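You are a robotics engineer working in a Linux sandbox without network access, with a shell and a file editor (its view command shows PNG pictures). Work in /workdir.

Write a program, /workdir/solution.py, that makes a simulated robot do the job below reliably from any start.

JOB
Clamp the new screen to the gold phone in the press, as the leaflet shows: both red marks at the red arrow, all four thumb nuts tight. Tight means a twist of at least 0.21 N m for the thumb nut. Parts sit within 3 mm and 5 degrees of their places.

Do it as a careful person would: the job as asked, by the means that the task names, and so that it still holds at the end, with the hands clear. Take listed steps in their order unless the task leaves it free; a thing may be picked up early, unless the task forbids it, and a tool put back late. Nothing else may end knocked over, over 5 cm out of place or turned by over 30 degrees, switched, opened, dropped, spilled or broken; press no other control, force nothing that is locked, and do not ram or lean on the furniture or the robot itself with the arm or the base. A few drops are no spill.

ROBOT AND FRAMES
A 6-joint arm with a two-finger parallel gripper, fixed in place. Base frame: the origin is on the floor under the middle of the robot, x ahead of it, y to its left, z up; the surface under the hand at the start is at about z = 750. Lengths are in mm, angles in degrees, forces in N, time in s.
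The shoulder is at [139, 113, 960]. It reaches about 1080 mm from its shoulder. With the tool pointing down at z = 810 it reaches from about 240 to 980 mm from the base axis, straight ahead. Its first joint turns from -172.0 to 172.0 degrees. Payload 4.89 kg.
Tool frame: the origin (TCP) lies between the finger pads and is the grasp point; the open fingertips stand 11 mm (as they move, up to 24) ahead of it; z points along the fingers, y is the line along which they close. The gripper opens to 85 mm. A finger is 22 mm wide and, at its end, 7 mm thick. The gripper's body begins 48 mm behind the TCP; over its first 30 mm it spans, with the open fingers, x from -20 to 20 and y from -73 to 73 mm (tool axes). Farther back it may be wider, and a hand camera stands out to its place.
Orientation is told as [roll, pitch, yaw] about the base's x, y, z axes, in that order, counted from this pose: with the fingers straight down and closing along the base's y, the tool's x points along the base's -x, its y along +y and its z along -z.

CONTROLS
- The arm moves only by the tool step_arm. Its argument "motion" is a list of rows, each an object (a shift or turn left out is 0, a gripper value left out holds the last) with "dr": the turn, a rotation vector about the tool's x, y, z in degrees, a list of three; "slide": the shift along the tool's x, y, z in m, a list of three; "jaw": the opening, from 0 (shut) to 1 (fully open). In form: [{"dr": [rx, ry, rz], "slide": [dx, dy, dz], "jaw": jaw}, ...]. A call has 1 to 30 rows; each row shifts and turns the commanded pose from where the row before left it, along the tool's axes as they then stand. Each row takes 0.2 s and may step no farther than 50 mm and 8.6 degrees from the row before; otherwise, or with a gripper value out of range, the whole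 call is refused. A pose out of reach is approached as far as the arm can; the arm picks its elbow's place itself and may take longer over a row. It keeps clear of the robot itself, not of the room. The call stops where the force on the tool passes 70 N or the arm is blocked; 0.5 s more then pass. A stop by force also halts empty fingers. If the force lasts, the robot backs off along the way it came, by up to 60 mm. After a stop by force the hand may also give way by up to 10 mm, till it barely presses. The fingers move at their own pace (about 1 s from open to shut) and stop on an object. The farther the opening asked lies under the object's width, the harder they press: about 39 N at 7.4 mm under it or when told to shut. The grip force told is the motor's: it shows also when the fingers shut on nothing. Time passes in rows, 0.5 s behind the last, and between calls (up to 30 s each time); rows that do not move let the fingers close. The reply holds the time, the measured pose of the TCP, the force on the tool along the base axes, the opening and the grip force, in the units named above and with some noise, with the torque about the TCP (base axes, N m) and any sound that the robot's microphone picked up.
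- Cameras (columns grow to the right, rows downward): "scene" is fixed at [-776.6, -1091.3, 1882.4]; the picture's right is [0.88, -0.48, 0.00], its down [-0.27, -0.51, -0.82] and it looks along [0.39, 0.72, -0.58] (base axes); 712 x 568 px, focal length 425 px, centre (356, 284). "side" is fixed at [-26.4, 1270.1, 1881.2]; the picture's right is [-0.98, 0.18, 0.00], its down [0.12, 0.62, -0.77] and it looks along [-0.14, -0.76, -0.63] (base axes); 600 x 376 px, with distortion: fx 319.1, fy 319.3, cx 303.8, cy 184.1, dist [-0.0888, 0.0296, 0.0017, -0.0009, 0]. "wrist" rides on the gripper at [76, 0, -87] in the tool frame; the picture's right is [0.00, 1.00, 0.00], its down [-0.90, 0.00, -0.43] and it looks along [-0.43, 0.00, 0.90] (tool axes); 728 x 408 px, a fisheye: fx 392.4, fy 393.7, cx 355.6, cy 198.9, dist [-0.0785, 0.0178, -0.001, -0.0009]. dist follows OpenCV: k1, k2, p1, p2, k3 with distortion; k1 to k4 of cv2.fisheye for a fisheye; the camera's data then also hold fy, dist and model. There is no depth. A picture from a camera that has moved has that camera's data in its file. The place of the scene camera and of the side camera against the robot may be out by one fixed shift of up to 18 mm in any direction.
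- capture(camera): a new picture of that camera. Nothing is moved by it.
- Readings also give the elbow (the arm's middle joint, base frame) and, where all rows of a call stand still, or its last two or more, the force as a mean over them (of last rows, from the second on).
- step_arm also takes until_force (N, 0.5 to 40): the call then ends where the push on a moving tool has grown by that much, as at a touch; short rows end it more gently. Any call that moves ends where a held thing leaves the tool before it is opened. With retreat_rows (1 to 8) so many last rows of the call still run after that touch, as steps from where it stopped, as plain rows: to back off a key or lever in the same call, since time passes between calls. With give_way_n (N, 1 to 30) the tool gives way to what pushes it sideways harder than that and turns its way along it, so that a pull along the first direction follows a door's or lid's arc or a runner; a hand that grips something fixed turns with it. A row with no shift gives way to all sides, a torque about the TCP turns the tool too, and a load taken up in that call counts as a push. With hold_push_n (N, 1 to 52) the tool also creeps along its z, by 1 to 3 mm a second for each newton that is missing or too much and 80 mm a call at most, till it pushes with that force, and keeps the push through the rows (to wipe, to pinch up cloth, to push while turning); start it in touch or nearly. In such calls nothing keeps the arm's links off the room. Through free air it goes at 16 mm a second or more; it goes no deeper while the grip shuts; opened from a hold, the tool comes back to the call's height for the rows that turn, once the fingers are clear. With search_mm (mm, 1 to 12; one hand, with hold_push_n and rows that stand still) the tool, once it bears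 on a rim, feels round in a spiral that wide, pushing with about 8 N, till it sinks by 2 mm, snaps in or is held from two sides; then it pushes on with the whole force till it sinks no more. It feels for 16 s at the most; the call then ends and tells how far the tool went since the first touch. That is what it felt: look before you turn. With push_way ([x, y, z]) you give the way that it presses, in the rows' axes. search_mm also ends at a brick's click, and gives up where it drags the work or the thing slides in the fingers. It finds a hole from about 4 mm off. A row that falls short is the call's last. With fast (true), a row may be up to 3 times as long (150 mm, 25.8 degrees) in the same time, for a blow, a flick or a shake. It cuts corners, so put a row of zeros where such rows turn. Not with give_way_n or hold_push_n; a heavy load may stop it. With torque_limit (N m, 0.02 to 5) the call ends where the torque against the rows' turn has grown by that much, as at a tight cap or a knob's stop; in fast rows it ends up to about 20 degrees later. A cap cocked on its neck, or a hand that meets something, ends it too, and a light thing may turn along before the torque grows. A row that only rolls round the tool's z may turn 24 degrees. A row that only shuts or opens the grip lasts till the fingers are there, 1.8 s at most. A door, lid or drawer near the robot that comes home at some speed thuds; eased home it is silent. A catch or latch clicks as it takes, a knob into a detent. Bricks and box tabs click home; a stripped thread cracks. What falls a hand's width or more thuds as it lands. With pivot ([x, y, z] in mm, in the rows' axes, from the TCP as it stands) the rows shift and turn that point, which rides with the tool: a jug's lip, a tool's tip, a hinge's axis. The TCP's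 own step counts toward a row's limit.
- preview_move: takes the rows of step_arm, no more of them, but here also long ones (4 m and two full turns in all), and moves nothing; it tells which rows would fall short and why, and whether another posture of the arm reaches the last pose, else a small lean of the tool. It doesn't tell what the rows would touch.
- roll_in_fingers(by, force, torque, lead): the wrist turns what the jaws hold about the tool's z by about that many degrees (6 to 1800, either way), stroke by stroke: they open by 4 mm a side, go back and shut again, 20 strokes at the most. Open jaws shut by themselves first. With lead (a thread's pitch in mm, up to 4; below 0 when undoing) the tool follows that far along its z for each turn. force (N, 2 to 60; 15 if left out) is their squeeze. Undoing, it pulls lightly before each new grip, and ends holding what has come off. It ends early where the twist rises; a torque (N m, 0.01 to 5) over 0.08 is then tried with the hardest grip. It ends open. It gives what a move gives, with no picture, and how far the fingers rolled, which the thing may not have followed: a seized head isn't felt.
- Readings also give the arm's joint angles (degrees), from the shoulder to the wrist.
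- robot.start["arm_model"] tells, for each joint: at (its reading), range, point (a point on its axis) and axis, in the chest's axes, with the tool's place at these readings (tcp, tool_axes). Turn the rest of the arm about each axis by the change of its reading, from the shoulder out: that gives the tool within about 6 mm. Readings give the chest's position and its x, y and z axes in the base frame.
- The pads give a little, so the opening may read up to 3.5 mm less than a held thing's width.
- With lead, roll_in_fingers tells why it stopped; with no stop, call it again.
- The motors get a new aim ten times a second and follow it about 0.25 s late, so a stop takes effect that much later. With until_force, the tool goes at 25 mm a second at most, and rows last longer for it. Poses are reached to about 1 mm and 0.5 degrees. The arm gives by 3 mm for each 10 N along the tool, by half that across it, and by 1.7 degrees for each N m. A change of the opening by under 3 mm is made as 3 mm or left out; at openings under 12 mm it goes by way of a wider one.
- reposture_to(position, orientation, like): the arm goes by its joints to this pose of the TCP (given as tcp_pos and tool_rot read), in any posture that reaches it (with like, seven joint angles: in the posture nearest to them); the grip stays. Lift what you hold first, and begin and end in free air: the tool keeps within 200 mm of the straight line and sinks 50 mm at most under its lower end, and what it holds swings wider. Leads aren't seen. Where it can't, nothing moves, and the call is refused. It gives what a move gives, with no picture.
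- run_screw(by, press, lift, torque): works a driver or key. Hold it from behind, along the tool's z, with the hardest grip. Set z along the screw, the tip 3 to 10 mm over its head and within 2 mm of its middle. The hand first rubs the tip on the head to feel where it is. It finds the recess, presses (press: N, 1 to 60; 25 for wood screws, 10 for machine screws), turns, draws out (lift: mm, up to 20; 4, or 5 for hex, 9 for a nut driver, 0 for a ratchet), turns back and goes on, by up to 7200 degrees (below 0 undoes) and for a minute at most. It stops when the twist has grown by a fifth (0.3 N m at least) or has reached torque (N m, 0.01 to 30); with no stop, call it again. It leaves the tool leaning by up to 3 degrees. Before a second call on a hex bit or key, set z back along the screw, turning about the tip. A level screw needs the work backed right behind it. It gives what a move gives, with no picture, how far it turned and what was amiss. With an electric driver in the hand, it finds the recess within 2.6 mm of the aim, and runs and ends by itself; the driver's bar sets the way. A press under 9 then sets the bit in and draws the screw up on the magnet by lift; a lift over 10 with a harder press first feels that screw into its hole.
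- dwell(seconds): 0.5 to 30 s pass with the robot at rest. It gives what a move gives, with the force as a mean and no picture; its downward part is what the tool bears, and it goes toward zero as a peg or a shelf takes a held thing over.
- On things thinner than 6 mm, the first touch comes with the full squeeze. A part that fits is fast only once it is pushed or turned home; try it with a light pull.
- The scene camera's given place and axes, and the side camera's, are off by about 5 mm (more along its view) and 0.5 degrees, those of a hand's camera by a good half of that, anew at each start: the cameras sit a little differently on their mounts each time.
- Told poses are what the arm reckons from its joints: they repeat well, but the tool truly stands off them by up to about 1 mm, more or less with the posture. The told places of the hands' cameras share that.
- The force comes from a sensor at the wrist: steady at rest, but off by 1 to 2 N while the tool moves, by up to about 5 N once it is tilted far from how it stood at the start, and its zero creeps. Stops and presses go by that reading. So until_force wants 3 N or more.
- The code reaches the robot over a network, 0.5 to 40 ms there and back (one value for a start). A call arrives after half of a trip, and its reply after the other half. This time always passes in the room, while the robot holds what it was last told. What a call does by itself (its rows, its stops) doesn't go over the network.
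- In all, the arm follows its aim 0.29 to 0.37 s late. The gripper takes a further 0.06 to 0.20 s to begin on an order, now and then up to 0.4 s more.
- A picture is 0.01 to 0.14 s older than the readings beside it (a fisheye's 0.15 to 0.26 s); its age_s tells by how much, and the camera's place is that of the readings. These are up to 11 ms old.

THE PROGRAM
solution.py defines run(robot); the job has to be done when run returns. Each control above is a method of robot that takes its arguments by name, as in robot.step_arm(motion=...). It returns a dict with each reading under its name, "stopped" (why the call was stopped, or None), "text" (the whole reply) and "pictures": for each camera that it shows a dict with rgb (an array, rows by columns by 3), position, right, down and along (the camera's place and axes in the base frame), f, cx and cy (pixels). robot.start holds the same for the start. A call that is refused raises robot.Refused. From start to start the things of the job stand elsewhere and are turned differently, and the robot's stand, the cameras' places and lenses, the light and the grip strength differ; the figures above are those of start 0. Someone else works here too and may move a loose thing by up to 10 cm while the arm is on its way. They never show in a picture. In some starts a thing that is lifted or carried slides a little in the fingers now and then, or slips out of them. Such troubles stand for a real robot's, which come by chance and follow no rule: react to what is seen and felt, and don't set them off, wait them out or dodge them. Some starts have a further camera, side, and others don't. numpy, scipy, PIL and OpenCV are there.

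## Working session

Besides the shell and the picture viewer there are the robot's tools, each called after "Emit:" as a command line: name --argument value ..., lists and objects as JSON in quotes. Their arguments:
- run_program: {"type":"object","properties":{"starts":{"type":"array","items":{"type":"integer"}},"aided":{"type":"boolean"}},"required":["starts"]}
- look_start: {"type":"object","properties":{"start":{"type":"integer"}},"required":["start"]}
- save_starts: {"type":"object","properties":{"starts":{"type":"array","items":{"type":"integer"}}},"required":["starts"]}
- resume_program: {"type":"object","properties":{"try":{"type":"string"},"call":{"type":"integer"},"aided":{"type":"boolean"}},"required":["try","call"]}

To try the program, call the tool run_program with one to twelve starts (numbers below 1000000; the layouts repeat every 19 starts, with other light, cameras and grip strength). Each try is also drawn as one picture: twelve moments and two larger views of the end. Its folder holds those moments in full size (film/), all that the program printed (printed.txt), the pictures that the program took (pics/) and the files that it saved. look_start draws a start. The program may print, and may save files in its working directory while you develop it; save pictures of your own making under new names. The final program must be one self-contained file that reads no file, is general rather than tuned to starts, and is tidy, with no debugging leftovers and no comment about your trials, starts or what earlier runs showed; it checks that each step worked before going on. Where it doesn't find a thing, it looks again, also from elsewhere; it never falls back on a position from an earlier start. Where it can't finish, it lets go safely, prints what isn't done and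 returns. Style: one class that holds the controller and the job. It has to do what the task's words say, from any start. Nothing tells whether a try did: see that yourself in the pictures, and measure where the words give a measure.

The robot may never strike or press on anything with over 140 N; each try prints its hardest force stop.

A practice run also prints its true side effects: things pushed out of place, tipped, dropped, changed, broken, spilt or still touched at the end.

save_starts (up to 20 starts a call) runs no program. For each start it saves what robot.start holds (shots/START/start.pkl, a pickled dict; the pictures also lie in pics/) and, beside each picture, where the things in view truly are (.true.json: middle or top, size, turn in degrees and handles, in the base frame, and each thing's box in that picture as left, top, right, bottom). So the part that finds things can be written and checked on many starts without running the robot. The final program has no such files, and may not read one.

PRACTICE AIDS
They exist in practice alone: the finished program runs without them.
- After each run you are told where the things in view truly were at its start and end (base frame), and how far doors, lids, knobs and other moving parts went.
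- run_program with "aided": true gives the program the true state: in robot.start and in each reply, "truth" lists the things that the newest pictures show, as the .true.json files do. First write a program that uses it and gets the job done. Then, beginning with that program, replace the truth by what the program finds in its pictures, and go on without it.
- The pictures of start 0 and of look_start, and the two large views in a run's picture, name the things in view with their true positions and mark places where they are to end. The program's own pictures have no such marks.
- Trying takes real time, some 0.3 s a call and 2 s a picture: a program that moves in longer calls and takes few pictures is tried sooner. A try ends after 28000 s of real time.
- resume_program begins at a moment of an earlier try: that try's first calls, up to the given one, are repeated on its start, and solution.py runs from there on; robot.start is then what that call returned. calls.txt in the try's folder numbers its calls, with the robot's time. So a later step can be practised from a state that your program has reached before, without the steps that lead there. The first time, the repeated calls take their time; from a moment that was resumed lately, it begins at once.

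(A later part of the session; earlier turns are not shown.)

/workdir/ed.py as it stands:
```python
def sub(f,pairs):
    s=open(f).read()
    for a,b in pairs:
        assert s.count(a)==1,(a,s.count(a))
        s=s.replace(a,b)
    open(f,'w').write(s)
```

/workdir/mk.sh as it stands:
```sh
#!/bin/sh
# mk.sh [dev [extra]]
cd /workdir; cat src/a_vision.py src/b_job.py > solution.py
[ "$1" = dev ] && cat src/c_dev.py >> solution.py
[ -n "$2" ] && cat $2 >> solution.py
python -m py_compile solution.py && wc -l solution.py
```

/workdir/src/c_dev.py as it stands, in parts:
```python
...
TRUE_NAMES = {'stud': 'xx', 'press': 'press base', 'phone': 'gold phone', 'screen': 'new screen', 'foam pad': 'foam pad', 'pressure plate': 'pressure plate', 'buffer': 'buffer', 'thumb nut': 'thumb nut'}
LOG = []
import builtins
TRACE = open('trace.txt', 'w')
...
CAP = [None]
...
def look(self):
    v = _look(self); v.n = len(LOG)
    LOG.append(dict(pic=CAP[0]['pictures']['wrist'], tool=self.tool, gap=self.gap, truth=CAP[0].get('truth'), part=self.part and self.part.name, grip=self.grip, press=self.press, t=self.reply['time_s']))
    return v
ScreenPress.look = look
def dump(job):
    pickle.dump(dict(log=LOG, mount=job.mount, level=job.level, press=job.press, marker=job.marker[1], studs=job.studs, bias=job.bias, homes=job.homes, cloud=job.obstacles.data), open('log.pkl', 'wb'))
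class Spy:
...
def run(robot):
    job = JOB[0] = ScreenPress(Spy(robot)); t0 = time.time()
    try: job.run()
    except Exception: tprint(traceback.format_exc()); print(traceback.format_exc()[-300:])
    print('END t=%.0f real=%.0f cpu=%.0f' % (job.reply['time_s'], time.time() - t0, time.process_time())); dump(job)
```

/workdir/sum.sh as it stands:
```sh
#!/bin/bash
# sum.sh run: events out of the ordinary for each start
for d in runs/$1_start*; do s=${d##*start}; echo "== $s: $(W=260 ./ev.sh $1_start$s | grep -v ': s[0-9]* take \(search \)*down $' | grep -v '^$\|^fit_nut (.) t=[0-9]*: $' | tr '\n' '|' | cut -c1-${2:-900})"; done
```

```bash
cd /workdir && ./sum.sh 057 400; python t33.py 057
```

```text
== 72: fit_flat (foam pad) t=166: s1 MOVE!T<732.1 8.8 799.2 y-78.0>stopped in row 3: the held thing left the tool; th TAKE! take down |fit_ring (buffer 3) t=417: s1 TAKE! take search down |fit_ring (thumb nut 3) t=943: s1 take aside take down |tighten  t=1114|
== 73: fit_ring (buffer 2) t=418: s2 take aside take down |fit_ring (buffer 3) t=490: s1 take aside take down |tighten  t=1172|
== 74: fit_flat (screen) t=119: s1 take aside FPA take down |fit_flat (foam pad) t=200: s1 TAKE! take down |fit_ring (buffer 3) t=439: s1 TAKE! take aside take down |tighten  t=1127|
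== 75: tighten  t=1036|
== 76: fit_flat (phone) t=57: s1 MOVE!T<556.3 -7.1 858.3 y5.0>stopped in row 3: the held thing left the tool; the TAKE! take down |fit_ring (thumb nut 2) t=743: s2 take aside take down |fit_ring (thumb nut 3) t=923: s1 take MOVE!T<553.0 -246.4 861.6 y-44.2>stopped in row 8: the held thing left the tool; on0 s1 take down |tighten  t=1113|
== 77: tighten  t=1027|
== 78: fit_ring (buffer 3) t=403: s1 TAKE! take down |tighten  t=1092|
== 79: fit_flat (foam pad) t=172: s1 take MOVE!T<665.7 -339.8 857.1 y2.2>stopped in row 5: the held thing left the tool; t DOWN![[664, -313] z[776, 792] y-177 t8] take aside FPA take down |fit_ring (buffer 0) t=317: s4 take search DOWN![[736, -302] z[788, 801] y168 t0] aside take down |fit_ring (buffer 3) t=490: s1 TAKE! take down |fit_ring (thumb nut 1) t=704: s3 MOVE!T<452.7 -554.4 790.4 y-70.1>stopped
== 80: fit_ring (thumb nut 3) t=860: s1 MOVE!T<707.3 -640.5 856.8 y30.1 t35.0>stopped in row 4: the held thing left the  TAKE! take aside take down |tighten  t=1060|
== 81: tighten  t=1025|
== 82: fit_ring (buffer 2) t=349: s2 TAKE! take down |fit_ring (buffer 3) t=416: s2 appr0 #74 |  fallen None [[462, -370] z[789, 801] y-6 t0] #76 take down |fit_ring (thumb nut 1) t=629: s3 take MOVE!T<530.1 -504.1 861.5 y-24.2>stopped in row 6: the held thing left the tool; on0 s4 take down |fit_ring (thumb nut 3) t=975: s2 take aside take down |tighten  t=1153|
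== 83: fit_ring (buffer 2) t=368: s2 take aside take down |tighten  t=1119|Traceback (most recent call last):
  File "/workdir/t33.py", line 12, in <module>
    D=D or load(run); n=int(c[7])
           ~~~~^^^^^
  File "/workdir/dv.py", line 5, in load
    def load(run): return pickle.load(open(glob.glob(f'/workdir/runs/{run}/log.pkl')[0],'rb'))
                                           ~~~~~~~~~~~~~~~~~~~~~~~~~~~~~~~~~~~~~~~~~^^^
IndexError: list index out of range
```

```bash
cd /workdir && ./sum.sh 057 2000 | grep "== 79"; for s in 72 73 74 75 76 77 78 79 80 81 82 83; do echo -n "$s: "; grep "^  ease" runs/057_start$s/trace.txt | sed 's/  ease (\(.\) \(....\) [0-9]* \([0-9]*\)) -> (\(.*\))/\4/' | awk '{printf "%s%s ",$1,($2>0?"/"$2:"")}'; echo; done
```

```text
== 79: fit_flat (foam pad) t=172: s1 take MOVE!T<665.7 -339.8 857.1 y2.2>stopped in row 5: the held thing left the tool; t DOWN![[664, -313] z[776, 792] y-177 t8] take aside FPA take down |fit_ring (buffer 0) t=317: s4 take search DOWN![[736, -302] z[788, 801] y168 t0] aside take down |fit_ring (buffer 3) t=490: s1 TAKE! take down |fit_ring (thumb nut 1) t=704: s3 MOVE!T<452.7 -554.4 790.4 y-70.1>stopped in row 2: the held thing left the tool; TAKE! take MOVE!T<506.6 -499.3 858.4 y-19.8>stopped in row 4: the held thing left the tool; on0 s5 take aside take down |tighten  t=1268|
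72: 0.08 0.04 0.06 0.03 0.06 0.15 0.02 0.01 0.24 0.16 0.13 0.33 0.39 
73: 0.06 0.04 0.05 0.03 0.29 0.12 0.03 0.05 0.17 0.26 0.37 
74: 0.04 0.03 0.05 0.04 0.04 0.04 0.08 0.14 0.23 0.21 0.12 0.38 0.35/7.50 0.28/10.00 0.43/5.00 0.41 0.39/2.50 0.45 0.37 
75: 0.04 0.03 0.04 0.03 0.03 0.04 0.03 0.07 0.16 0.02 0.22 0.22 0.14 0.35/7.50 0.35/2.50 0.36/10.00 0.37/5.00 0.36 0.37 0.35 0.40/2.50 
76: 0.02 0.02 0.03 0.03 0.06 0.10 0.07 0.17 0.20 0.22 0.15 0.35/2.50 0.39/5.00 0.38/10.00 0.37/7.50 0.35 0.36 0.32 0.38 
77: 0.03 0.04 0.03 0.03 0.04 0.04 0.07 0.13 0.12 0.15 0.12 0.35/7.50 0.35/5.00 0.36/7.50 0.43/7.50 
78: 0.07 0.05 0.03 0.04 0.04 0.03 0.04 0.06 0.16 0.31 0.16 0.17 0.46 
79: 0.06 0.04 0.05 0.04 0.04 0.06 0.04 
80: 0.04 0.05 0.06 0.02 0.03 0.07 0.15 0.17 0.34 0.37 0.44 0.44 0.37/2.50 0.42/2.50 0.41/2.50 0.36/2.50 0.44 0.43/2.50 
81: 0.04 0.05 0.05 0.03 0.04 0.04 0.04 0.04 0.14 0.14 0.18 0.33 0.49 0.40/5.00 
82: 0.04 0.04 0.03 0.05 0.03 0.05 0.11 0.15 0.20 0.20 0.17 0.40 0.36 0.36/7.50 0.36/2.50 0.35 0.39 0.28 0.34 
83: 0.04 0.03 0.04 0.05 0.03 0.04 0.05 0.05 0.13 0.17 0.15 0.12 0.39/12.50 0.36 0.38/5.00 0.37/15.00 0.34 0.34 0.40/2.50 0.41 
```

```bash
cd /workdir && for f in a_vision b_job; do cp src/$f.py src/${f}_v7.py; done && python - <<'E'
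from ed import sub
sub('src/c_dev.py',[
("    LOG.append(dict(pic=CAP[0]['pictures']['wrist'], tool=self.tool, gap=self.gap, truth=CAP[0].get('truth'), part=self.part and self.part.name, grip=self.grip, press=self.press, t=self.reply['time_s']))\n",
 "    LOG.append(None); pickle.dump(dict(pic=CAP[0]['pictures']['wrist'], tool=self.tool, gap=self.gap, truth=CAP[0].get('truth'), part=self.part and self.part.name, grip=self.grip, press=self.press, t=self.reply['time_s']), LOOKS); LOOKS.flush(); dump(self)\n"),
("LOG = []\n","LOG = []; LOOKS = open('looks.pkl', 'wb')\n"),
("pickle.dump(dict(log=LOG, mount","pickle.dump(dict(log=None, mount"),
("print('END t=%.0f real=%.0f cpu=%.0f' % (job.reply['time_s'], time.time() - t0, time.process_time()))","import resource; print('END t=%.0f real=%.0f cpu=%.0f mem=%d' % (job.reply['time_s'], time.time() - t0, time.process_time(), resource.getrusage(0).ru_maxrss // 1024))"),
])
sub('dv.py',[("def load(run): return pickle.load(open(glob.glob(f'/workdir/runs/{run}/log.pkl')[0],'rb'))\n",
"""def load(run):
    p=glob.glob(f'/workdir/runs/{run}/log.pkl')[0]; D=pickle.load(open(p,'rb'))
    if D['log'] is None:
        D['log']=[]; f=open(p.replace('log.pkl','looks.pkl'),'rb')
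        try:
            while True: D['log'].append(pickle.load(f))
        except (EOFError,pickle.UnpicklingError): pass
    return D
""")])
E
./mk.sh dev; for s in 72 73 74 76 82 83; do echo == $s; grep -B3 "> put_aside" runs/057_start$s/trace.txt | grep check_grip | cut -c1-190; done
```

```text
1469 solution.py
== 72
        check_grip  -> True gap 26.0 f18 grip [ 1.89  0.2  28.57] [-0.   14.41 -0.  ] at P<784.8 -511.5 828.8 y-40.0 t0.6> TRUE[[785.0, -510.0] z[830.0, 845.0] y28 t0] #110
== 73
      check_grip  -> True gap 15.2 f3 grip [ 2.27  0.   30.68] [ 0.  15.4  0. ] at P<785.7 -571.6 826.4 y20.0 t0.4> TRUE[[783.0, -572.0] z[829.0, 841.0] y-49 t0] #73
      check_grip  -> True gap 16.0 f3 grip [-5.25  0.45 28.87] [  0.  -35.1   0. ] at P<803.3 -564.1 830.7 y-139.9 t0.3> TRUE[[803.0, -564.0] z[831.0, 843.0] y167 t0] #84
== 74
      check_grip  -> True gap 55.7 f23 grip [ 3.82 -0.02 15.25] [ 0.29 -3.72  2.  ] at P<488.7 -35.4 843.8 y-3.2 t3.5> TRUE[[484.0, -36.0] z[846.0, 848.0] y-2 t0] #27
      check_grip  -> True gap 15.7 f4 grip [ 2.78 -0.   31.72] [ 0.  24.8  0. ] at P<797.4 -615.8 828.4 y-10.0 t0.1> TRUE[[796.0, -616.0] z[830.0, 842.0] y51 t0] #79
== 76
        check_grip  -> True gap 26.0 f18 grip [ 3.21  0.72 28.46] [-0.   25.27  0.  ] at P<799.2 -508.9 832.0 y30.0 t0.4> TRUE[[800.0, -509.0] z[831.0, 847.0] y-82 t0] #100
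== 82
        check_grip  -> True gap 27.7 f22 grip [ 1.83  0.46 28.27] [-0.   24.35  0.  ] at P<695.4 -697.4 831.6 y19.9 t0.6> TRUE[[695.0, -698.0] z[832.0, 847.0] y-170 t0] #124
== 83
      check_grip  -> True gap 15.6 f4 grip [ 1.99  0.47 28.56] [-0.   14.88  0.  ] at P<769.4 -544.8 829.0 y-50.4 t0.3> TRUE[[769.0, -546.0] z[830.0, 842.0] y-122 t0] #66
```

Emit:
run_program --starts '[84,85,86,87,88,89,90,91,92,93]' --aided true

```text
start 84: the program ran to its end; ended at 1596 s after 1271 calls; force stops 0; side effects: none; picture: runs/058_start84/film.png
truly, at the start (base frame, mm): press base middle [479.0, -233.0, 781.0], turned -90.0 degrees; gold phone body middle [540.0, -106.0, 770.0], turned -82.0 degrees; new screen middle [528.0, -17.0, 767.0], turned -82.0 degrees; orange foam pad middle [658.0, -44.0, 770.0], turned 8.0 degrees; blue pressure plate middle [549.0, -369.0, 764.0], turned -95.0 degrees; yellow buffer middle [419.0, -357.0, 756.0], turned 50.0 degrees; yellow buffer middle [759.0, -509.0, 756.0], turned 100.0 degrees; yellow buffer middle [429.0, -455.0, 756.0], turned 84.0 degrees; yellow buffer middle [372.0, -406.0, 756.0], turned 95.0 degrees; thumb nut middle [530.0, -543.0, 763.0], turned -87.0 degrees; thumb nut middle [587.0, -540.0, 763.0], turned -87.0 degrees; thumb nut middle [687.0, -494.0, 763.0], turned -129.0 degrees; thumb nut middle [837.0, -553.0, 757.0], turned -83.0 degrees; plywood peg board middle [614.0, -511.0, 755.0], turned -87.0 degrees; sim reader middle [561.0, -641.0, 765.0], turned -92.0 degrees; ribbed plywood board middle [581.0, -55.0, 758.0], turned -82.0 degrees
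truly, at the end (base frame, mm): press base middle [479.0, -233.0, 781.0], turned -91.0 degrees; gold phone body middle [480.0, -233.0, 770.0], turned -91.0 degrees; new screen middle [480.0, -233.0, 774.0], turned -91.0 degrees; orange foam pad middle [479.0, -232.0, 779.0], turned 89.0 degrees; blue pressure plate middle [479.0, -232.0, 797.0], turned -91.0 degrees; yellow buffer middle [551.0, -275.0, 795.0], turned -42.0 degrees; thumb nut middle [407.0, -273.0, 809.0], turned 6.0 degrees; thumb nut middle [551.0, -275.0, 809.0], turned 39.0 degrees; thumb nut middle [408.0, -191.0, 809.0], turned -157.0 degrees; ribbed plywood board middle [581.0, -55.0, 758.0], turned -82.0 degrees; pink cloth middle [495.0, 158.0, 772.0], its own corners [[453.0, 258.0, 751.0], [455.0, 172.0, 751.0], [557.0, 58.0, 751.0], [561.0, 187.0, 751.0]], 24% lying open; plywood peg board middle [614.0, -511.0, 755.0], turned -87.0 degrees
The screen is clamped to the phone.
END t=1596 real=2031 cpu=126 mem=327

start 85: the program ran to its end; ended at 1837 s after 1329 calls; force stops 0; side effects: none; picture: runs/058_start85/film.png
truly, at the start (base frame, mm): press base middle [342.0, 575.0, 781.0], turned -1.0 degrees; gold phone body middle [205.0, 463.0, 770.0], turned -2.0 degrees; new screen middle [115.0, 466.0, 767.0], turned -2.0 degrees; orange foam pad middle [164.0, 590.0, 770.0], turned 88.0 degrees; blue pressure plate middle [480.0, 554.0, 764.0], turned -3.0 degrees; yellow buffer middle [635.0, 535.0, 762.0], turned 132.0 degrees; yellow buffer middle [597.0, 496.0, 762.0], turned -44.0 degrees; yellow buffer middle [444.0, 402.0, 756.0], turned -95.0 degrees; yellow buffer middle [519.0, 308.0, 756.0], turned -170.0 degrees; thumb nut middle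 [715.0, 417.0, 757.0], turned 119.0 degrees; thumb nut middle [659.0, 489.0, 763.0], turned -105.0 degrees; thumb nut middle [641.0, 576.0, 763.0], turned 1.0 degrees; thumb nut middle [534.0, 689.0, 757.0], turned 86.0 degrees; ribbed plywood board middle [161.0, 512.0, 758.0], turned -2.0 degrees; plywood peg board middle [615.0, 548.0, 755.0], turned 1.0 degrees
truly, at the end (base frame, mm): press base middle [340.0, 575.0, 781.0], turned -1.0 degrees; gold phone body middle [340.0, 576.0, 770.0], turned -1.0 degrees; new screen middle [340.0, 576.0, 774.0], turned -2.0 degrees; orange foam pad middle [341.0, 576.0, 779.0], turned 178.0 degrees; blue pressure plate middle [339.0, 576.0, 797.0], turned -1.0 degrees; yellow buffer middle [383.0, 646.0, 795.0], turned -98.0 degrees; thumb nut middle [383.0, 646.0, 809.0], turned -15.0 degrees; thumb nut middle [301.0, 648.0, 809.0], turned 107.0 degrees; thumb nut middle [379.0, 502.0, 809.0], turned 70.0 degrees; thumb nut middle [297.0, 504.0, 809.0], turned 65.0 degrees; ribbed plywood board middle [165.0, 515.0, 758.0], turned 0.0 degrees; press leaflet middle [386.0, 846.0, 883.0], turned -4.0 degrees; plywood peg board middle [615.0, 548.0, 755.0], turned 1.0 degrees; pink cloth middle [-58.0, 445.0, 772.0], its own corners [[-158.0, 403.0, 751.0], [-72.0, 405.0, 751.0], [42.0, 507.0, 751.0], [-87.0, 511.0, 751.0]], 24% lying open
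The screen is clamped to the phone.
END t=1837 real=2257 cpu=133 mem=327

start 86: the program ran to its end; ended at 1561 s after 1189 calls; force stops 0; side effects: none; picture: runs/058_start86/film.png
truly, at the start (base frame, mm): press base middle [570.0, -156.0, 781.0], turned -99.0 degrees; gold phone body middle [473.0, -18.0, 770.0], turned -94.0 degrees; new screen middle [480.0, 71.0, 767.0], turned -94.0 degrees; orange foam pad middle [601.0, 17.0, 770.0], turned -4.0 degrees; blue pressure plate middle [357.0, -232.0, 764.0], turned -176.0 degrees; yellow buffer middle [521.0, -283.0, 756.0], turned -97.0 degrees; yellow buffer middle [444.0, -388.0, 762.0], turned -117.0 degrees; yellow buffer middle [626.0, -378.0, 762.0], turned -167.0 degrees; yellow buffer middle [656.0, -263.0, 756.0], turned -59.0 degrees; thumb nut middle [377.0, -454.0, 757.0], turned -129.0 degrees; thumb nut middle [518.0, -449.0, 763.0], turned -90.0 degrees; thumb nut middle [575.0, -450.0, 763.0], turned -90.0 degrees; thumb nut middle [705.0, -364.0, 757.0], turned -139.0 degrees; vibration motor middle [509.0, -603.0, 765.0], turned -92.0 degrees; sim reader middle [511.0, -541.0, 765.0], turned -92.0 degrees; port bracket middle [507.0, -663.0, 765.0], turned -92.0 degrees
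truly, at the end (base frame, mm): press base middle [570.0, -156.0, 781.0], turned -100.0 degrees; gold phone body middle [570.0, -156.0, 770.0], turned -100.0 degrees; new screen middle [571.0, -156.0, 774.0], turned -100.0 degrees; orange foam pad middle [569.0, -156.0, 779.0], turned 80.0 degrees; blue pressure plate middle [570.0, -156.0, 797.0], turned -100.0 degrees; yellow buffer middle [634.0, -208.0, 795.0], turned 69.0 degrees; yellow buffer middle [506.0, -103.0, 795.0], turned -60.0 degrees; yellow buffer middle [648.0, -127.0, 795.0], turned 88.0 degrees; yellow buffer middle [492.0, -184.0, 795.0], turned 26.0 degrees; thumb nut middle [506.0, -103.0, 809.0], turned -153.0 degrees; thumb nut middle [634.0, -208.0, 809.0], turned 86.0 degrees; thumb nut middle [492.0, -184.0, 809.0], turned -4.0 degrees; thumb nut middle [648.0, -127.0, 809.0], turned 82.0 degrees; ribbed plywood board middle [524.0, 23.0, 758.0], turned -94.0 degrees; press leaflet middle [832.0, -86.0, 883.0], turned -82.0 degrees; plywood peg board middle [547.0, -423.0, 755.0], turned -90.0 degrees
The screen is clamped to the phone.
END t=1561 real=1945 cpu=130 mem=327

start 87: the program ran to its end; ended at 1715 s after 1326 calls; force stops 0; side effects: none; picture: runs/058_start87/film.png
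truly, at the start (base frame, mm): press base middle [573.0, -344.0, 781.0], turned -90.0 degrees; gold phone body middle [482.0, -210.0, 770.0], turned -98.0 degrees; new screen middle [495.0, -121.0, 767.0], turned -98.0 degrees; orange foam pad middle [612.0, -183.0, 770.0], turned -8.0 degrees; blue pressure plate middle [531.0, -475.0, 764.0], turned -88.0 degrees; yellow buffer middle [738.0, -706.0, 756.0], turned -31.0 degrees; yellow buffer middle [391.0, -443.0, 756.0], turned 38.0 degrees; yellow buffer middle [386.0, -643.0, 756.0], turned -67.0 degrees; thumb nut middle [397.0, -535.0, 757.0], turned -15.0 degrees; thumb nut middle [481.0, -593.0, 763.0], turned 145.0 degrees; thumb nut middle [607.0, -582.0, 763.0], turned 52.0 degrees; thumb nut middle [792.0, -557.0, 757.0], turned -115.0 degrees
truly, at the end (base frame, mm): press base middle [573.0, -344.0, 781.0], turned -91.0 degrees; gold phone body middle [573.0, -344.0, 770.0], turned -91.0 degrees; new screen middle [573.0, -344.0, 774.0], turned -91.0 degrees; orange foam pad middle [572.0, -344.0, 779.0], turned 89.0 degrees; blue pressure plate middle [573.0, -344.0, 797.0], turned -91.0 degrees; yellow buffer middle [502.0, -302.0, 795.0], turned -54.0 degrees; yellow buffer middle [500.0, -383.0, 795.0], turned 139.0 degrees; yellow buffer middle [646.0, -304.0, 795.0], turned -146.0 degrees; yellow buffer middle [644.0, -387.0, 795.0], turned 147.0 degrees; thumb nut middle [500.0, -384.0, 809.0], turned 51.0 degrees; thumb nut middle [644.0, -386.0, 809.0], turned 17.0 degrees; thumb nut middle [646.0, -304.0, 809.0], turned -178.0 degrees; thumb nut middle [502.0, -302.0, 809.0], turned -45.0 degrees; ribbed plywood board middle [535.0, -172.0, 758.0], turned -98.0 degrees; press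 leaflet middle [841.0, -299.0, 883.0], turned -97.0 degrees; plywood peg board middle [551.0, -627.0, 755.0], turned -90.0 degrees
The screen is clamped to the phone.
END t=1715 real=2083 cpu=130 mem=327

start 88: the program ran to its end; ended at 1624 s after 1220 calls; force stops 0; side effects: none; picture: runs/058_start88/film.png
truly, at the start (base frame, mm): press base middle [658.0, -200.0, 781.0], turned -90.0 degrees; gold phone body middle [549.0, -59.0, 770.0], turned -99.0 degrees; new screen middle [562.0, 30.0, 767.0], turned -99.0 degrees; orange foam pad middle [679.0, -33.0, 770.0], turned -9.0 degrees; blue pressure plate middle [701.0, -338.0, 764.0], turned -89.0 degrees; yellow buffer middle [882.0, -514.0, 756.0], turned 73.0 degrees; yellow buffer middle [511.0, -259.0, 756.0], turned 21.0 degrees; yellow buffer middle [842.0, -414.0, 756.0], turned -16.0 degrees; thumb nut middle [450.0, -333.0, 757.0], turned -111.0 degrees; thumb nut middle [541.0, -499.0, 763.0], turned 34.0 degrees; thumb nut middle [632.0, -451.0, 763.0], turned 46.0 degrees; thumb nut middle [763.0, -507.0, 757.0], turned 122.0 degrees
truly, at the end (base frame, mm): press base middle [658.0, -200.0, 781.0], turned -90.0 degrees; gold phone body middle [658.0, -200.0, 770.0], turned -90.0 degrees; new screen middle [657.0, -200.0, 774.0], turned -90.0 degrees; orange foam pad middle [657.0, -200.0, 779.0], turned 90.0 degrees; blue pressure plate middle [658.0, -200.0, 797.0], turned -90.0 degrees; yellow buffer middle [729.0, -241.0, 795.0], turned 111.0 degrees; yellow buffer middle [729.0, -159.0, 795.0], turned 3.0 degrees; thumb nut middle [730.0, -241.0, 809.0], turned 111.0 degrees; thumb nut middle [730.0, -159.0, 809.0], turned -58.0 degrees;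 thumb nut middle [586.0, -159.0, 809.0], turned 28.0 degrees; thumb nut middle [586.0, -241.0, 809.0], turned 177.0 degrees; ribbed plywood board middle [602.0, -21.0, 758.0], turned -99.0 degrees; press leaflet middle [934.0, -155.0, 883.0], turned -94.0 degrees; plywood peg board middle [617.0, -488.0, 755.0], turned -92.0 degrees; pink cloth middle [545.0, 208.0, 772.0], its own corners [[503.0, 308.0, 751.0], [505.0, 222.0, 751.0], [607.0, 108.0, 751.0], [611.0, 238.0, 751.0]], 24% lying open
The screen is clamped to the phone.
END t=1624 real=2011 cpu=128 mem=327

start 89: the program ran to its end; ended at 1623 s after 1226 calls; force stops 0; side effects: none; picture: runs/058_start89/film.png
truly, at the start (base frame, mm): press base middle [635.0, -306.0, 781.0], turned -95.0 degrees; gold phone body middle [536.0, -150.0, 770.0], turned -82.0 degrees; new screen middle [523.0, -61.0, 767.0], turned -82.0 degrees; orange foam pad middle [653.0, -88.0, 770.0], turned 8.0 degrees; blue pressure plate middle [613.0, -437.0, 764.0], turned -90.0 degrees; yellow buffer middle [543.0, -603.0, 762.0], turned -146.0 degrees; yellow buffer middle [446.0, -368.0, 756.0], turned -86.0 degrees; yellow buffer middle [355.0, -471.0, 756.0], turned 108.0 degrees; yellow buffer middle [459.0, -424.0, 756.0], turned 145.0 degrees; thumb nut middle [411.0, -677.0, 757.0], turned -64.0 degrees; thumb nut middle [562.0, -528.0, 763.0], turned 55.0 degrees; thumb nut middle [597.0, -600.0, 763.0], turned -2.0 degrees; thumb nut middle [781.0, -639.0, 757.0], turned -74.0 degrees; ribbed plywood board middle [576.0, -99.0, 758.0], turned -82.0 degrees; plywood peg board middle [601.0, -577.0, 755.0], turned -90.0 degrees; sim reader middle [561.0, -691.0, 765.0], turned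 -92.0 degrees
truly, at the end (base frame, mm): press base middle [635.0, -305.0, 781.0], turned -96.0 degrees; gold phone body middle [635.0, -306.0, 770.0], turned -96.0 degrees; new screen middle [635.0, -305.0, 774.0], turned -96.0 degrees; orange foam pad middle [634.0, -305.0, 779.0], turned 84.0 degrees; blue pressure plate middle [634.0, -305.0, 797.0], turned -96.0 degrees; yellow buffer middle [702.0, -354.0, 795.0], turned 56.0 degrees; yellow buffer middle [711.0, -273.0, 795.0], turned -178.0 degrees; thumb nut middle [711.0, -272.0, 809.0], turned 148.0 degrees; thumb nut middle [702.0, -354.0, 809.0], turned -109.0 degrees; thumb nut middle [559.0, -338.0, 809.0], turned 55.0 degrees; thumb nut middle [567.0, -257.0, 809.0], turned -119.0 degrees; ribbed plywood board middle [576.0, -99.0, 758.0], turned -82.0 degrees; press leaflet middle [870.0, -295.0, 883.0], turned -89.0 degrees; plywood peg board middle [601.0, -577.0, 755.0], turned -90.0 degrees; pink cloth middle [495.0, 108.0, 772.0], its own corners [[453.0, 208.0, 751.0], [455.0, 122.0, 751.0], [557.0, 8.0, 751.0], [561.0, 137.0, 751.0]], 24% lying open
The screen is clamped to the phone.
END t=1623 real=2104 cpu=127 mem=327

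start 90: the program ran to its end; ended at 1614 s after 1193 calls; force stops 0; side effects: none; picture: runs/058_start90/film.png
truly, at the start (base frame, mm): press base middle [629.0, -296.0, 781.0], turned -87.0 degrees; gold phone body middle [508.0, -148.0, 770.0], turned -95.0 degrees; new screen middle [516.0, -58.0, 767.0], turned -95.0 degrees; orange foam pad middle [636.0, -115.0, 770.0], turned -5.0 degrees; blue pressure plate middle [401.0, -353.0, 764.0], turned -108.0 degrees; yellow buffer middle [778.0, -651.0, 756.0], turned 83.0 degrees; yellow buffer middle [356.0, -599.0, 756.0], turned -45.0 degrees; yellow buffer middle [638.0, -480.0, 756.0], turned -129.0 degrees; yellow buffer middle [663.0, -546.0, 762.0], turned -177.0 degrees; thumb nut middle [450.0, -559.0, 757.0], turned -37.0 degrees; thumb nut middle [573.0, -604.0, 763.0], turned -90.0 degrees; thumb nut middle [630.0, -604.0, 763.0], turned -90.0 degrees; thumb nut middle [698.0, -607.0, 764.0], turned -123.0 degrees
truly, at the end (base frame, mm): press base middle [629.0, -297.0, 781.0], turned -87.0 degrees; gold phone body middle [629.0, -297.0, 770.0], turned -87.0 degrees; orange foam pad middle [628.0, -296.0, 779.0], turned 93.0 degrees; blue pressure plate middle [629.0, -297.0, 797.0], turned -86.0 degrees; yellow buffer middle [555.0, -260.0, 795.0], turned 131.0 degrees; yellow buffer middle [698.0, -252.0, 795.0], turned -123.0 degrees; yellow buffer middle [559.0, -342.0, 795.0], turned -38.0 degrees; yellow buffer middle [703.0, -333.0, 795.0], turned 74.0 degrees; thumb nut middle [699.0, -252.0, 809.0], turned -134.0 degrees; thumb nut middle [703.0, -334.0, 809.0], turned 93.0 degrees; thumb nut middle [559.0, -341.0, 809.0], turned 7.0 degrees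; thumb nut middle [555.0, -260.0, 809.0], turned -77.0 degrees; ribbed plywood board middle [559.0, -108.0, 758.0], turned -95.0 degrees; press leaflet middle [868.0, -340.0, 883.0], turned -94.0 degrees; plywood peg board middle [601.0, -577.0, 755.0], turned -90.0 degrees; pink cloth middle [495.0, 108.0, 772.0], its own corners [[453.0, 208.0, 751.0], [455.0, 122.0, 751.0], [557.0, 8.0, 751.0], [561.0, 137.0, 751.0]], 24% lying open
The screen is clamped to the phone.
END t=1614 real=2074 cpu=126 mem=327

start 91: the program ran to its end; ended at 1698 s after 1276 calls; force stops 0; side effects: none; picture: runs/058_start91/film.png
truly, at the start (base frame, mm): press base middle [678.0, -187.0, 781.0], turned -92.0 degrees; gold phone body middle [620.0, -62.0, 770.0], turned -78.0 degrees; new screen middle [601.0, 26.0, 767.0], turned -78.0 degrees; orange foam pad middle [733.0, 8.0, 770.0], turned 12.0 degrees; blue pressure plate middle [649.0, -351.0, 764.0], turned -89.0 degrees; yellow buffer middle [775.0, -367.0, 756.0], turned 73.0 degrees; yellow buffer middle [576.0, -443.0, 762.0], turned -170.0 degrees; yellow buffer middle [548.0, -220.0, 756.0], turned -86.0 degrees; yellow buffer middle [515.0, -301.0, 756.0], turned 46.0 degrees; thumb nut middle [495.0, -544.0, 757.0], turned -15.0 degrees; thumb nut middle [589.0, -508.0, 763.0], turned 50.0 degrees; thumb nut middle [686.0, -521.0, 763.0], turned 31.0 degrees; thumb nut middle [801.0, -525.0, 757.0], turned -61.0 degrees; sim reader middle [611.0, -591.0, 765.0], turned -92.0 degrees
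truly, at the end (base frame, mm): press base middle [678.0, -187.0, 781.0], turned -92.0 degrees; gold phone body middle [678.0, -187.0, 770.0], turned -92.0 degrees; new screen middle [678.0, -187.0, 774.0], turned -92.0 degrees; orange foam pad middle [677.0, -187.0, 779.0], turned 88.0 degrees; blue pressure plate middle [677.0, -187.0, 797.0], turned -92.0 degrees; yellow buffer middle [748.0, -230.0, 795.0], turned -144.0 degrees; yellow buffer middle [750.0, -148.0, 795.0], turned -85.0 degrees; thumb nut middle [748.0, -230.0, 809.0], turned 158.0 degrees; thumb nut middle [604.0, -226.0, 809.0], turned 108.0 degrees; thumb nut middle [751.0, -148.0, 809.0], turned -120.0 degrees; thumb nut middle [607.0, -144.0, 809.0], turned -135.0 degrees; ribbed plywood board middle [656.0, -8.0, 758.0], turned -78.0 degrees; press leaflet middle [913.0, -220.0, 883.0], turned -90.0 degrees; plywood peg board middle [651.0, -477.0, 755.0], turned -90.0 degrees; pink cloth middle [545.0, 208.0, 772.0], its own corners [[503.0, 308.0, 751.0], [505.0, 222.0, 751.0], [607.0, 108.0, 751.0], [611.0, 238.0, 751.0]], 24% lying open
The screen is clamped to the phone.
END t=1698 real=2156 cpu=128 mem=327

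start 92: the program ran to its end; ended at 1708 s after 1278 calls; force stops 0; side effects: none; picture: runs/058_start92/film.png
truly, at the start (base frame, mm): press base middle [398.0, -180.0, 781.0], turned 11.0 degrees; gold phone body middle [577.0, -154.0, 770.0], turned -87.0 degrees; new screen middle [572.0, -64.0, 767.0], turned -87.0 degrees; orange foam pad middle [699.0, -102.0, 770.0], turned 3.0 degrees; blue pressure plate middle [584.0, -315.0, 764.0], turned -148.0 degrees; yellow buffer middle [804.0, -565.0, 756.0], turned -141.0 degrees; yellow buffer middle [403.0, -400.0, 756.0], turned 83.0 degrees; yellow buffer middle [846.0, -527.0, 756.0], turned 77.0 degrees; yellow buffer middle [460.0, -532.0, 756.0], turned -147.0 degrees; thumb nut middle [509.0, -507.0, 764.0], turned -162.0 degrees; thumb nut middle [580.0, -566.0, 763.0], turned -90.0 degrees; thumb nut middle [637.0, -566.0, 763.0], turned -90.0 degrees; thumb nut middle [716.0, -443.0, 757.0], turned -32.0 degrees
truly, at the end (base frame, mm): press base middle [398.0, -179.0, 781.0], turned 10.0 degrees; gold phone body middle [398.0, -180.0, 770.0], turned 10.0 degrees; new screen middle [399.0, -180.0, 774.0], turned 10.0 degrees; orange foam pad middle [398.0, -179.0, 779.0], turned 10.0 degrees; blue pressure plate middle [399.0, -180.0, 797.0], turned -170.0 degrees; yellow buffer middle [371.0, -258.0, 795.0], turned -87.0 degrees; yellow buffer middle [451.0, -243.0, 795.0], turned -115.0 degrees; yellow buffer middle [425.0, -101.0, 795.0], turned 111.0 degrees; yellow buffer middle [345.0, -117.0, 795.0], turned -137.0 degrees; thumb nut middle [371.0, -258.0, 809.0], turned -17.0 degrees; thumb nut middle [425.0, -101.0, 809.0], turned -151.0 degrees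; thumb nut middle [451.0, -243.0, 809.0], turned 43.0 degrees; thumb nut middle [345.0, -116.0, 809.0], turned -56.0 degrees; ribbed plywood board middle [621.0, -106.0, 758.0], turned -87.0 degrees; plywood peg board middle [609.0, -539.0, 755.0], turned -90.0 degrees
The screen is clamped to the phone.
END t=1708 real=2243 cpu=127 mem=327

start 93: the program ran to its end; ended at 1684 s after 1289 calls; force stops 0; side effects: none; picture: runs/058_start93/film.png
truly, at the start (base frame, mm): press base middle [551.0, -252.0, 781.0], turned -88.0 degrees; gold phone body middle [471.0, -128.0, 770.0], turned -93.0 degrees; new screen middle [475.0, -38.0, 767.0], turned -93.0 degrees; orange foam pad middle [598.0, -89.0, 770.0], turned -3.0 degrees; blue pressure plate middle [558.0, -390.0, 764.0], turned -88.0 degrees; yellow buffer middle [402.0, -299.0, 756.0], turned -18.0 degrees; yellow buffer middle [702.0, -189.0, 756.0], turned 127.0 degrees; yellow buffer middle [772.0, -572.0, 756.0], turned -41.0 degrees; yellow buffer middle [329.0, -574.0, 756.0], turned 155.0 degrees; thumb nut middle [337.0, -519.0, 757.0], turned -98.0 degrees; thumb nut middle [523.0, -554.0, 763.0], turned -90.0 degrees; thumb nut middle [581.0, -469.0, 760.0], turned -68.0 degrees; thumb nut middle [699.0, -493.0, 757.0], turned 46.0 degrees; press leaflet middle [837.0, -295.0, 883.0], turned -90.0 degrees; ribbed plywood board middle [520.0, -85.0, 758.0], turned -93.0 degrees; plywood peg board middle [551.0, -527.0, 755.0], turned -90.0 degrees
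truly, at the end (base frame, mm): press base middle [551.0, -252.0, 781.0], turned -89.0 degrees; gold phone body middle [551.0, -252.0, 770.0], turned -89.0 degrees; new screen middle [552.0, -252.0, 774.0], turned -89.0 degrees; orange foam pad middle [551.0, -252.0, 779.0], turned 91.0 degrees; blue pressure plate middle [552.0, -252.0, 797.0], turned -89.0 degrees; yellow buffer middle [624.0, -292.0, 795.0], turned -170.0 degrees; yellow buffer middle [478.0, -213.0, 795.0], turned -143.0 degrees; yellow buffer middle [480.0, -295.0, 795.0], turned -102.0 degrees; thumb nut middle [478.0, -213.0, 809.0], turned -66.0 degrees; thumb nut middle [622.0, -209.0, 809.0], turned 132.0 degrees; thumb nut middle [624.0, -291.0, 809.0], turned 172.0 degrees; thumb nut middle [480.0, -295.0, 809.0], turned 85.0 degrees; ribbed plywood board middle [520.0, -85.0, 758.0], turned -93.0 degrees; plywood peg board middle [551.0, -527.0, 755.0], turned -90.0 degrees; press leaflet middle [837.0, -295.0, 883.0], turned -90.0 degrees; pink cloth middle [445.0, 158.0, 772.0], its own corners [[403.0, 258.0, 751.0], [405.0, 172.0, 751.0], [507.0, 58.0, 751.0], [511.0, 188.0, 751.0]], 24% lying open
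The screen is clamped to the phone.
END t=1684 real=2250 cpu=125 mem=326
```

```bash
cd /workdir; cat mk.sh; cat sum.sh; ./sum.sh 058 400; wc -l src/a_vision.py src/b_job.py; ls
```

```text
#!/bin/sh
# mk.sh [dev [extra]]
cd /workdir; cat src/a_vision.py src/b_job.py > solution.py
[ "$1" = dev ] && cat src/c_dev.py >> solution.py
[ -n "$2" ] && cat $2 >> solution.py
python -m py_compile solution.py && wc -l solution.py
#!/bin/bash
# sum.sh run: events out of the ordinary for each start
for d in runs/$1_start*; do s=${d##*start}; echo "== $s: $(W=260 ./ev.sh $1_start$s | grep -v ': s[0-9]* take \(search \)*down $' | grep -v '^$\|^fit_nut (.) t=[0-9]*: $' | tr '\n' '|' | cut -c1-${2:-900})"; done
== 84: fit_ring (buffer 1) t=286: s3 TAKE! take down |fit_ring (buffer 3) t=386: s2 appr0 #73 |  fallen None [[406, -273] z[789, 801] y-57 t0] #75 take search down |fit_ring (thumb nut 3) t=882: s1 MOVE!T<793.7 -589.0 880.7 y0.4 t13.6>None take aside take down |tighten  t=1052|
== 85: fit_flat (screen) t=130: s1 take aside FPA take down |fit_ring (buffer 0) t=296: s4 take down take search DOWN![[302, 648] z[788, 800] y51 t0] aside take down |fit_ring (buffer 2) t=476: s2 take down take down |fit_ring (thumb nut 3) t=1083: s2 appr0 #124 |  fallen None [[384, 646] z[802, 817] y-87 t0] #126 take down |tighten  t=1250|
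== 86: fit_flat (foam pad) t=177: s1 take MOVE!T<589.8 -38.8 866.9 y-18.8>stopped in row 10: the held thing left the tool; take down |tighten  t=1054|
== 87: fit_ring (buffer 2) t=346: s2 MOVE!T<778.1 -626.3 865.2 y30.0 t31.6>None take aside take down |fit_ring (buffer 3) t=420: s1 take aside MOVE!T<532.3 -473.9 784.6 y-58.0>stopped in row 1: the held thing left the tool; take search down |fit_ring (thumb nut 1) t=644: s3 TAKE! take down |fit_ring (thumb nut 3) t=964: s2 appr0 #116 |  fallen None [[500, -385] z[802, 817] y-5 t0] #118 take aside take do
== 88: fit_flat (screen) t=130: s1 take aside FPA take down |fit_ring (buffer 3) t=414: s1 take aside take down |tighten  t=1092|
== 89: fit_ring (thumb nut 3) t=871: s1 take aside take down |tighten  t=1052|
== 90: fit_flat (foam pad) t=182: s1 MOVE!T<636.7 -115.1 797.7 y-95.3>stopped in row 2: the held thing left the tool; take down |fit_ring (buffer 3) t=393: s1 take aside take search down |tighten  t=1076|
== 91: fit_ring (buffer 0) t=257: s4 TAKE! take search DOWN![[751, -149] z[789, 801] y5 t1] aside take down |fit_ring (thumb nut 3) t=950: s1 take aside take down |tighten  t=1125|
== 92: fit_ring (buffer 2) t=373: s2 TAKE! take aside take down |tighten  t=1133|
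== 93: fit_flat (foam pad) t=175: s1 take MOVE!T<550.0 -252.3 858.6 y1.9>stopped in row 5: the held thing left the tool; t DOWN![[551, -253] z[776, 784] y-178 t0] |fit_ring (buffer 3) t=381: s1 take aside take down |tighten  t=1066|
  396 src/a_vision.py
  982 src/b_job.py
 1378 total
__pycache__
base.py
corr0.npy
corr0b.npy
crop.py
data.py
dv.py
ed.py
ev.sh
ex1.py
ex10.py
ex11.py
ex12.py
ex2.py
ex3.py
ex4.py
ex5.py
ex6.py
ex7.py
ex8.py
ex9.py
fit.py
geo1.py
geo2.py
geo3.py
lst.py
lst.txt
m.py
mk.sh
mkres.py
mkring.py
mkstate.py
mont.py
nud.py
nud.sh
o36.txt
pairs.pkl
pick.py
pics
runs
scr.pkl
shots
show.py
solution.py
src
start0
sum.sh
t1.py
t10.py
t11.py
t12.py
t13.py
t14.py
t15.py
t16.py
t17.py
t18.py
t19.py
t2.py
t20.py
t21.py
t22.py
t23.py
t24.py
t25.py
t26.py
t27.py
t28.py
t29.py
t3.py
t30.py
t31.py
t32.py
t33.py
t34.py
t35.py
t36.py
t37.py
t38.py
t39.py
t4.py
t40.py
t41.py
t5.py
t6.py
t7.py
t8.py
t9.py
tr.sh
v
vis.py
x1.py
x_drop.py
x_flat.py
x_res.py
```

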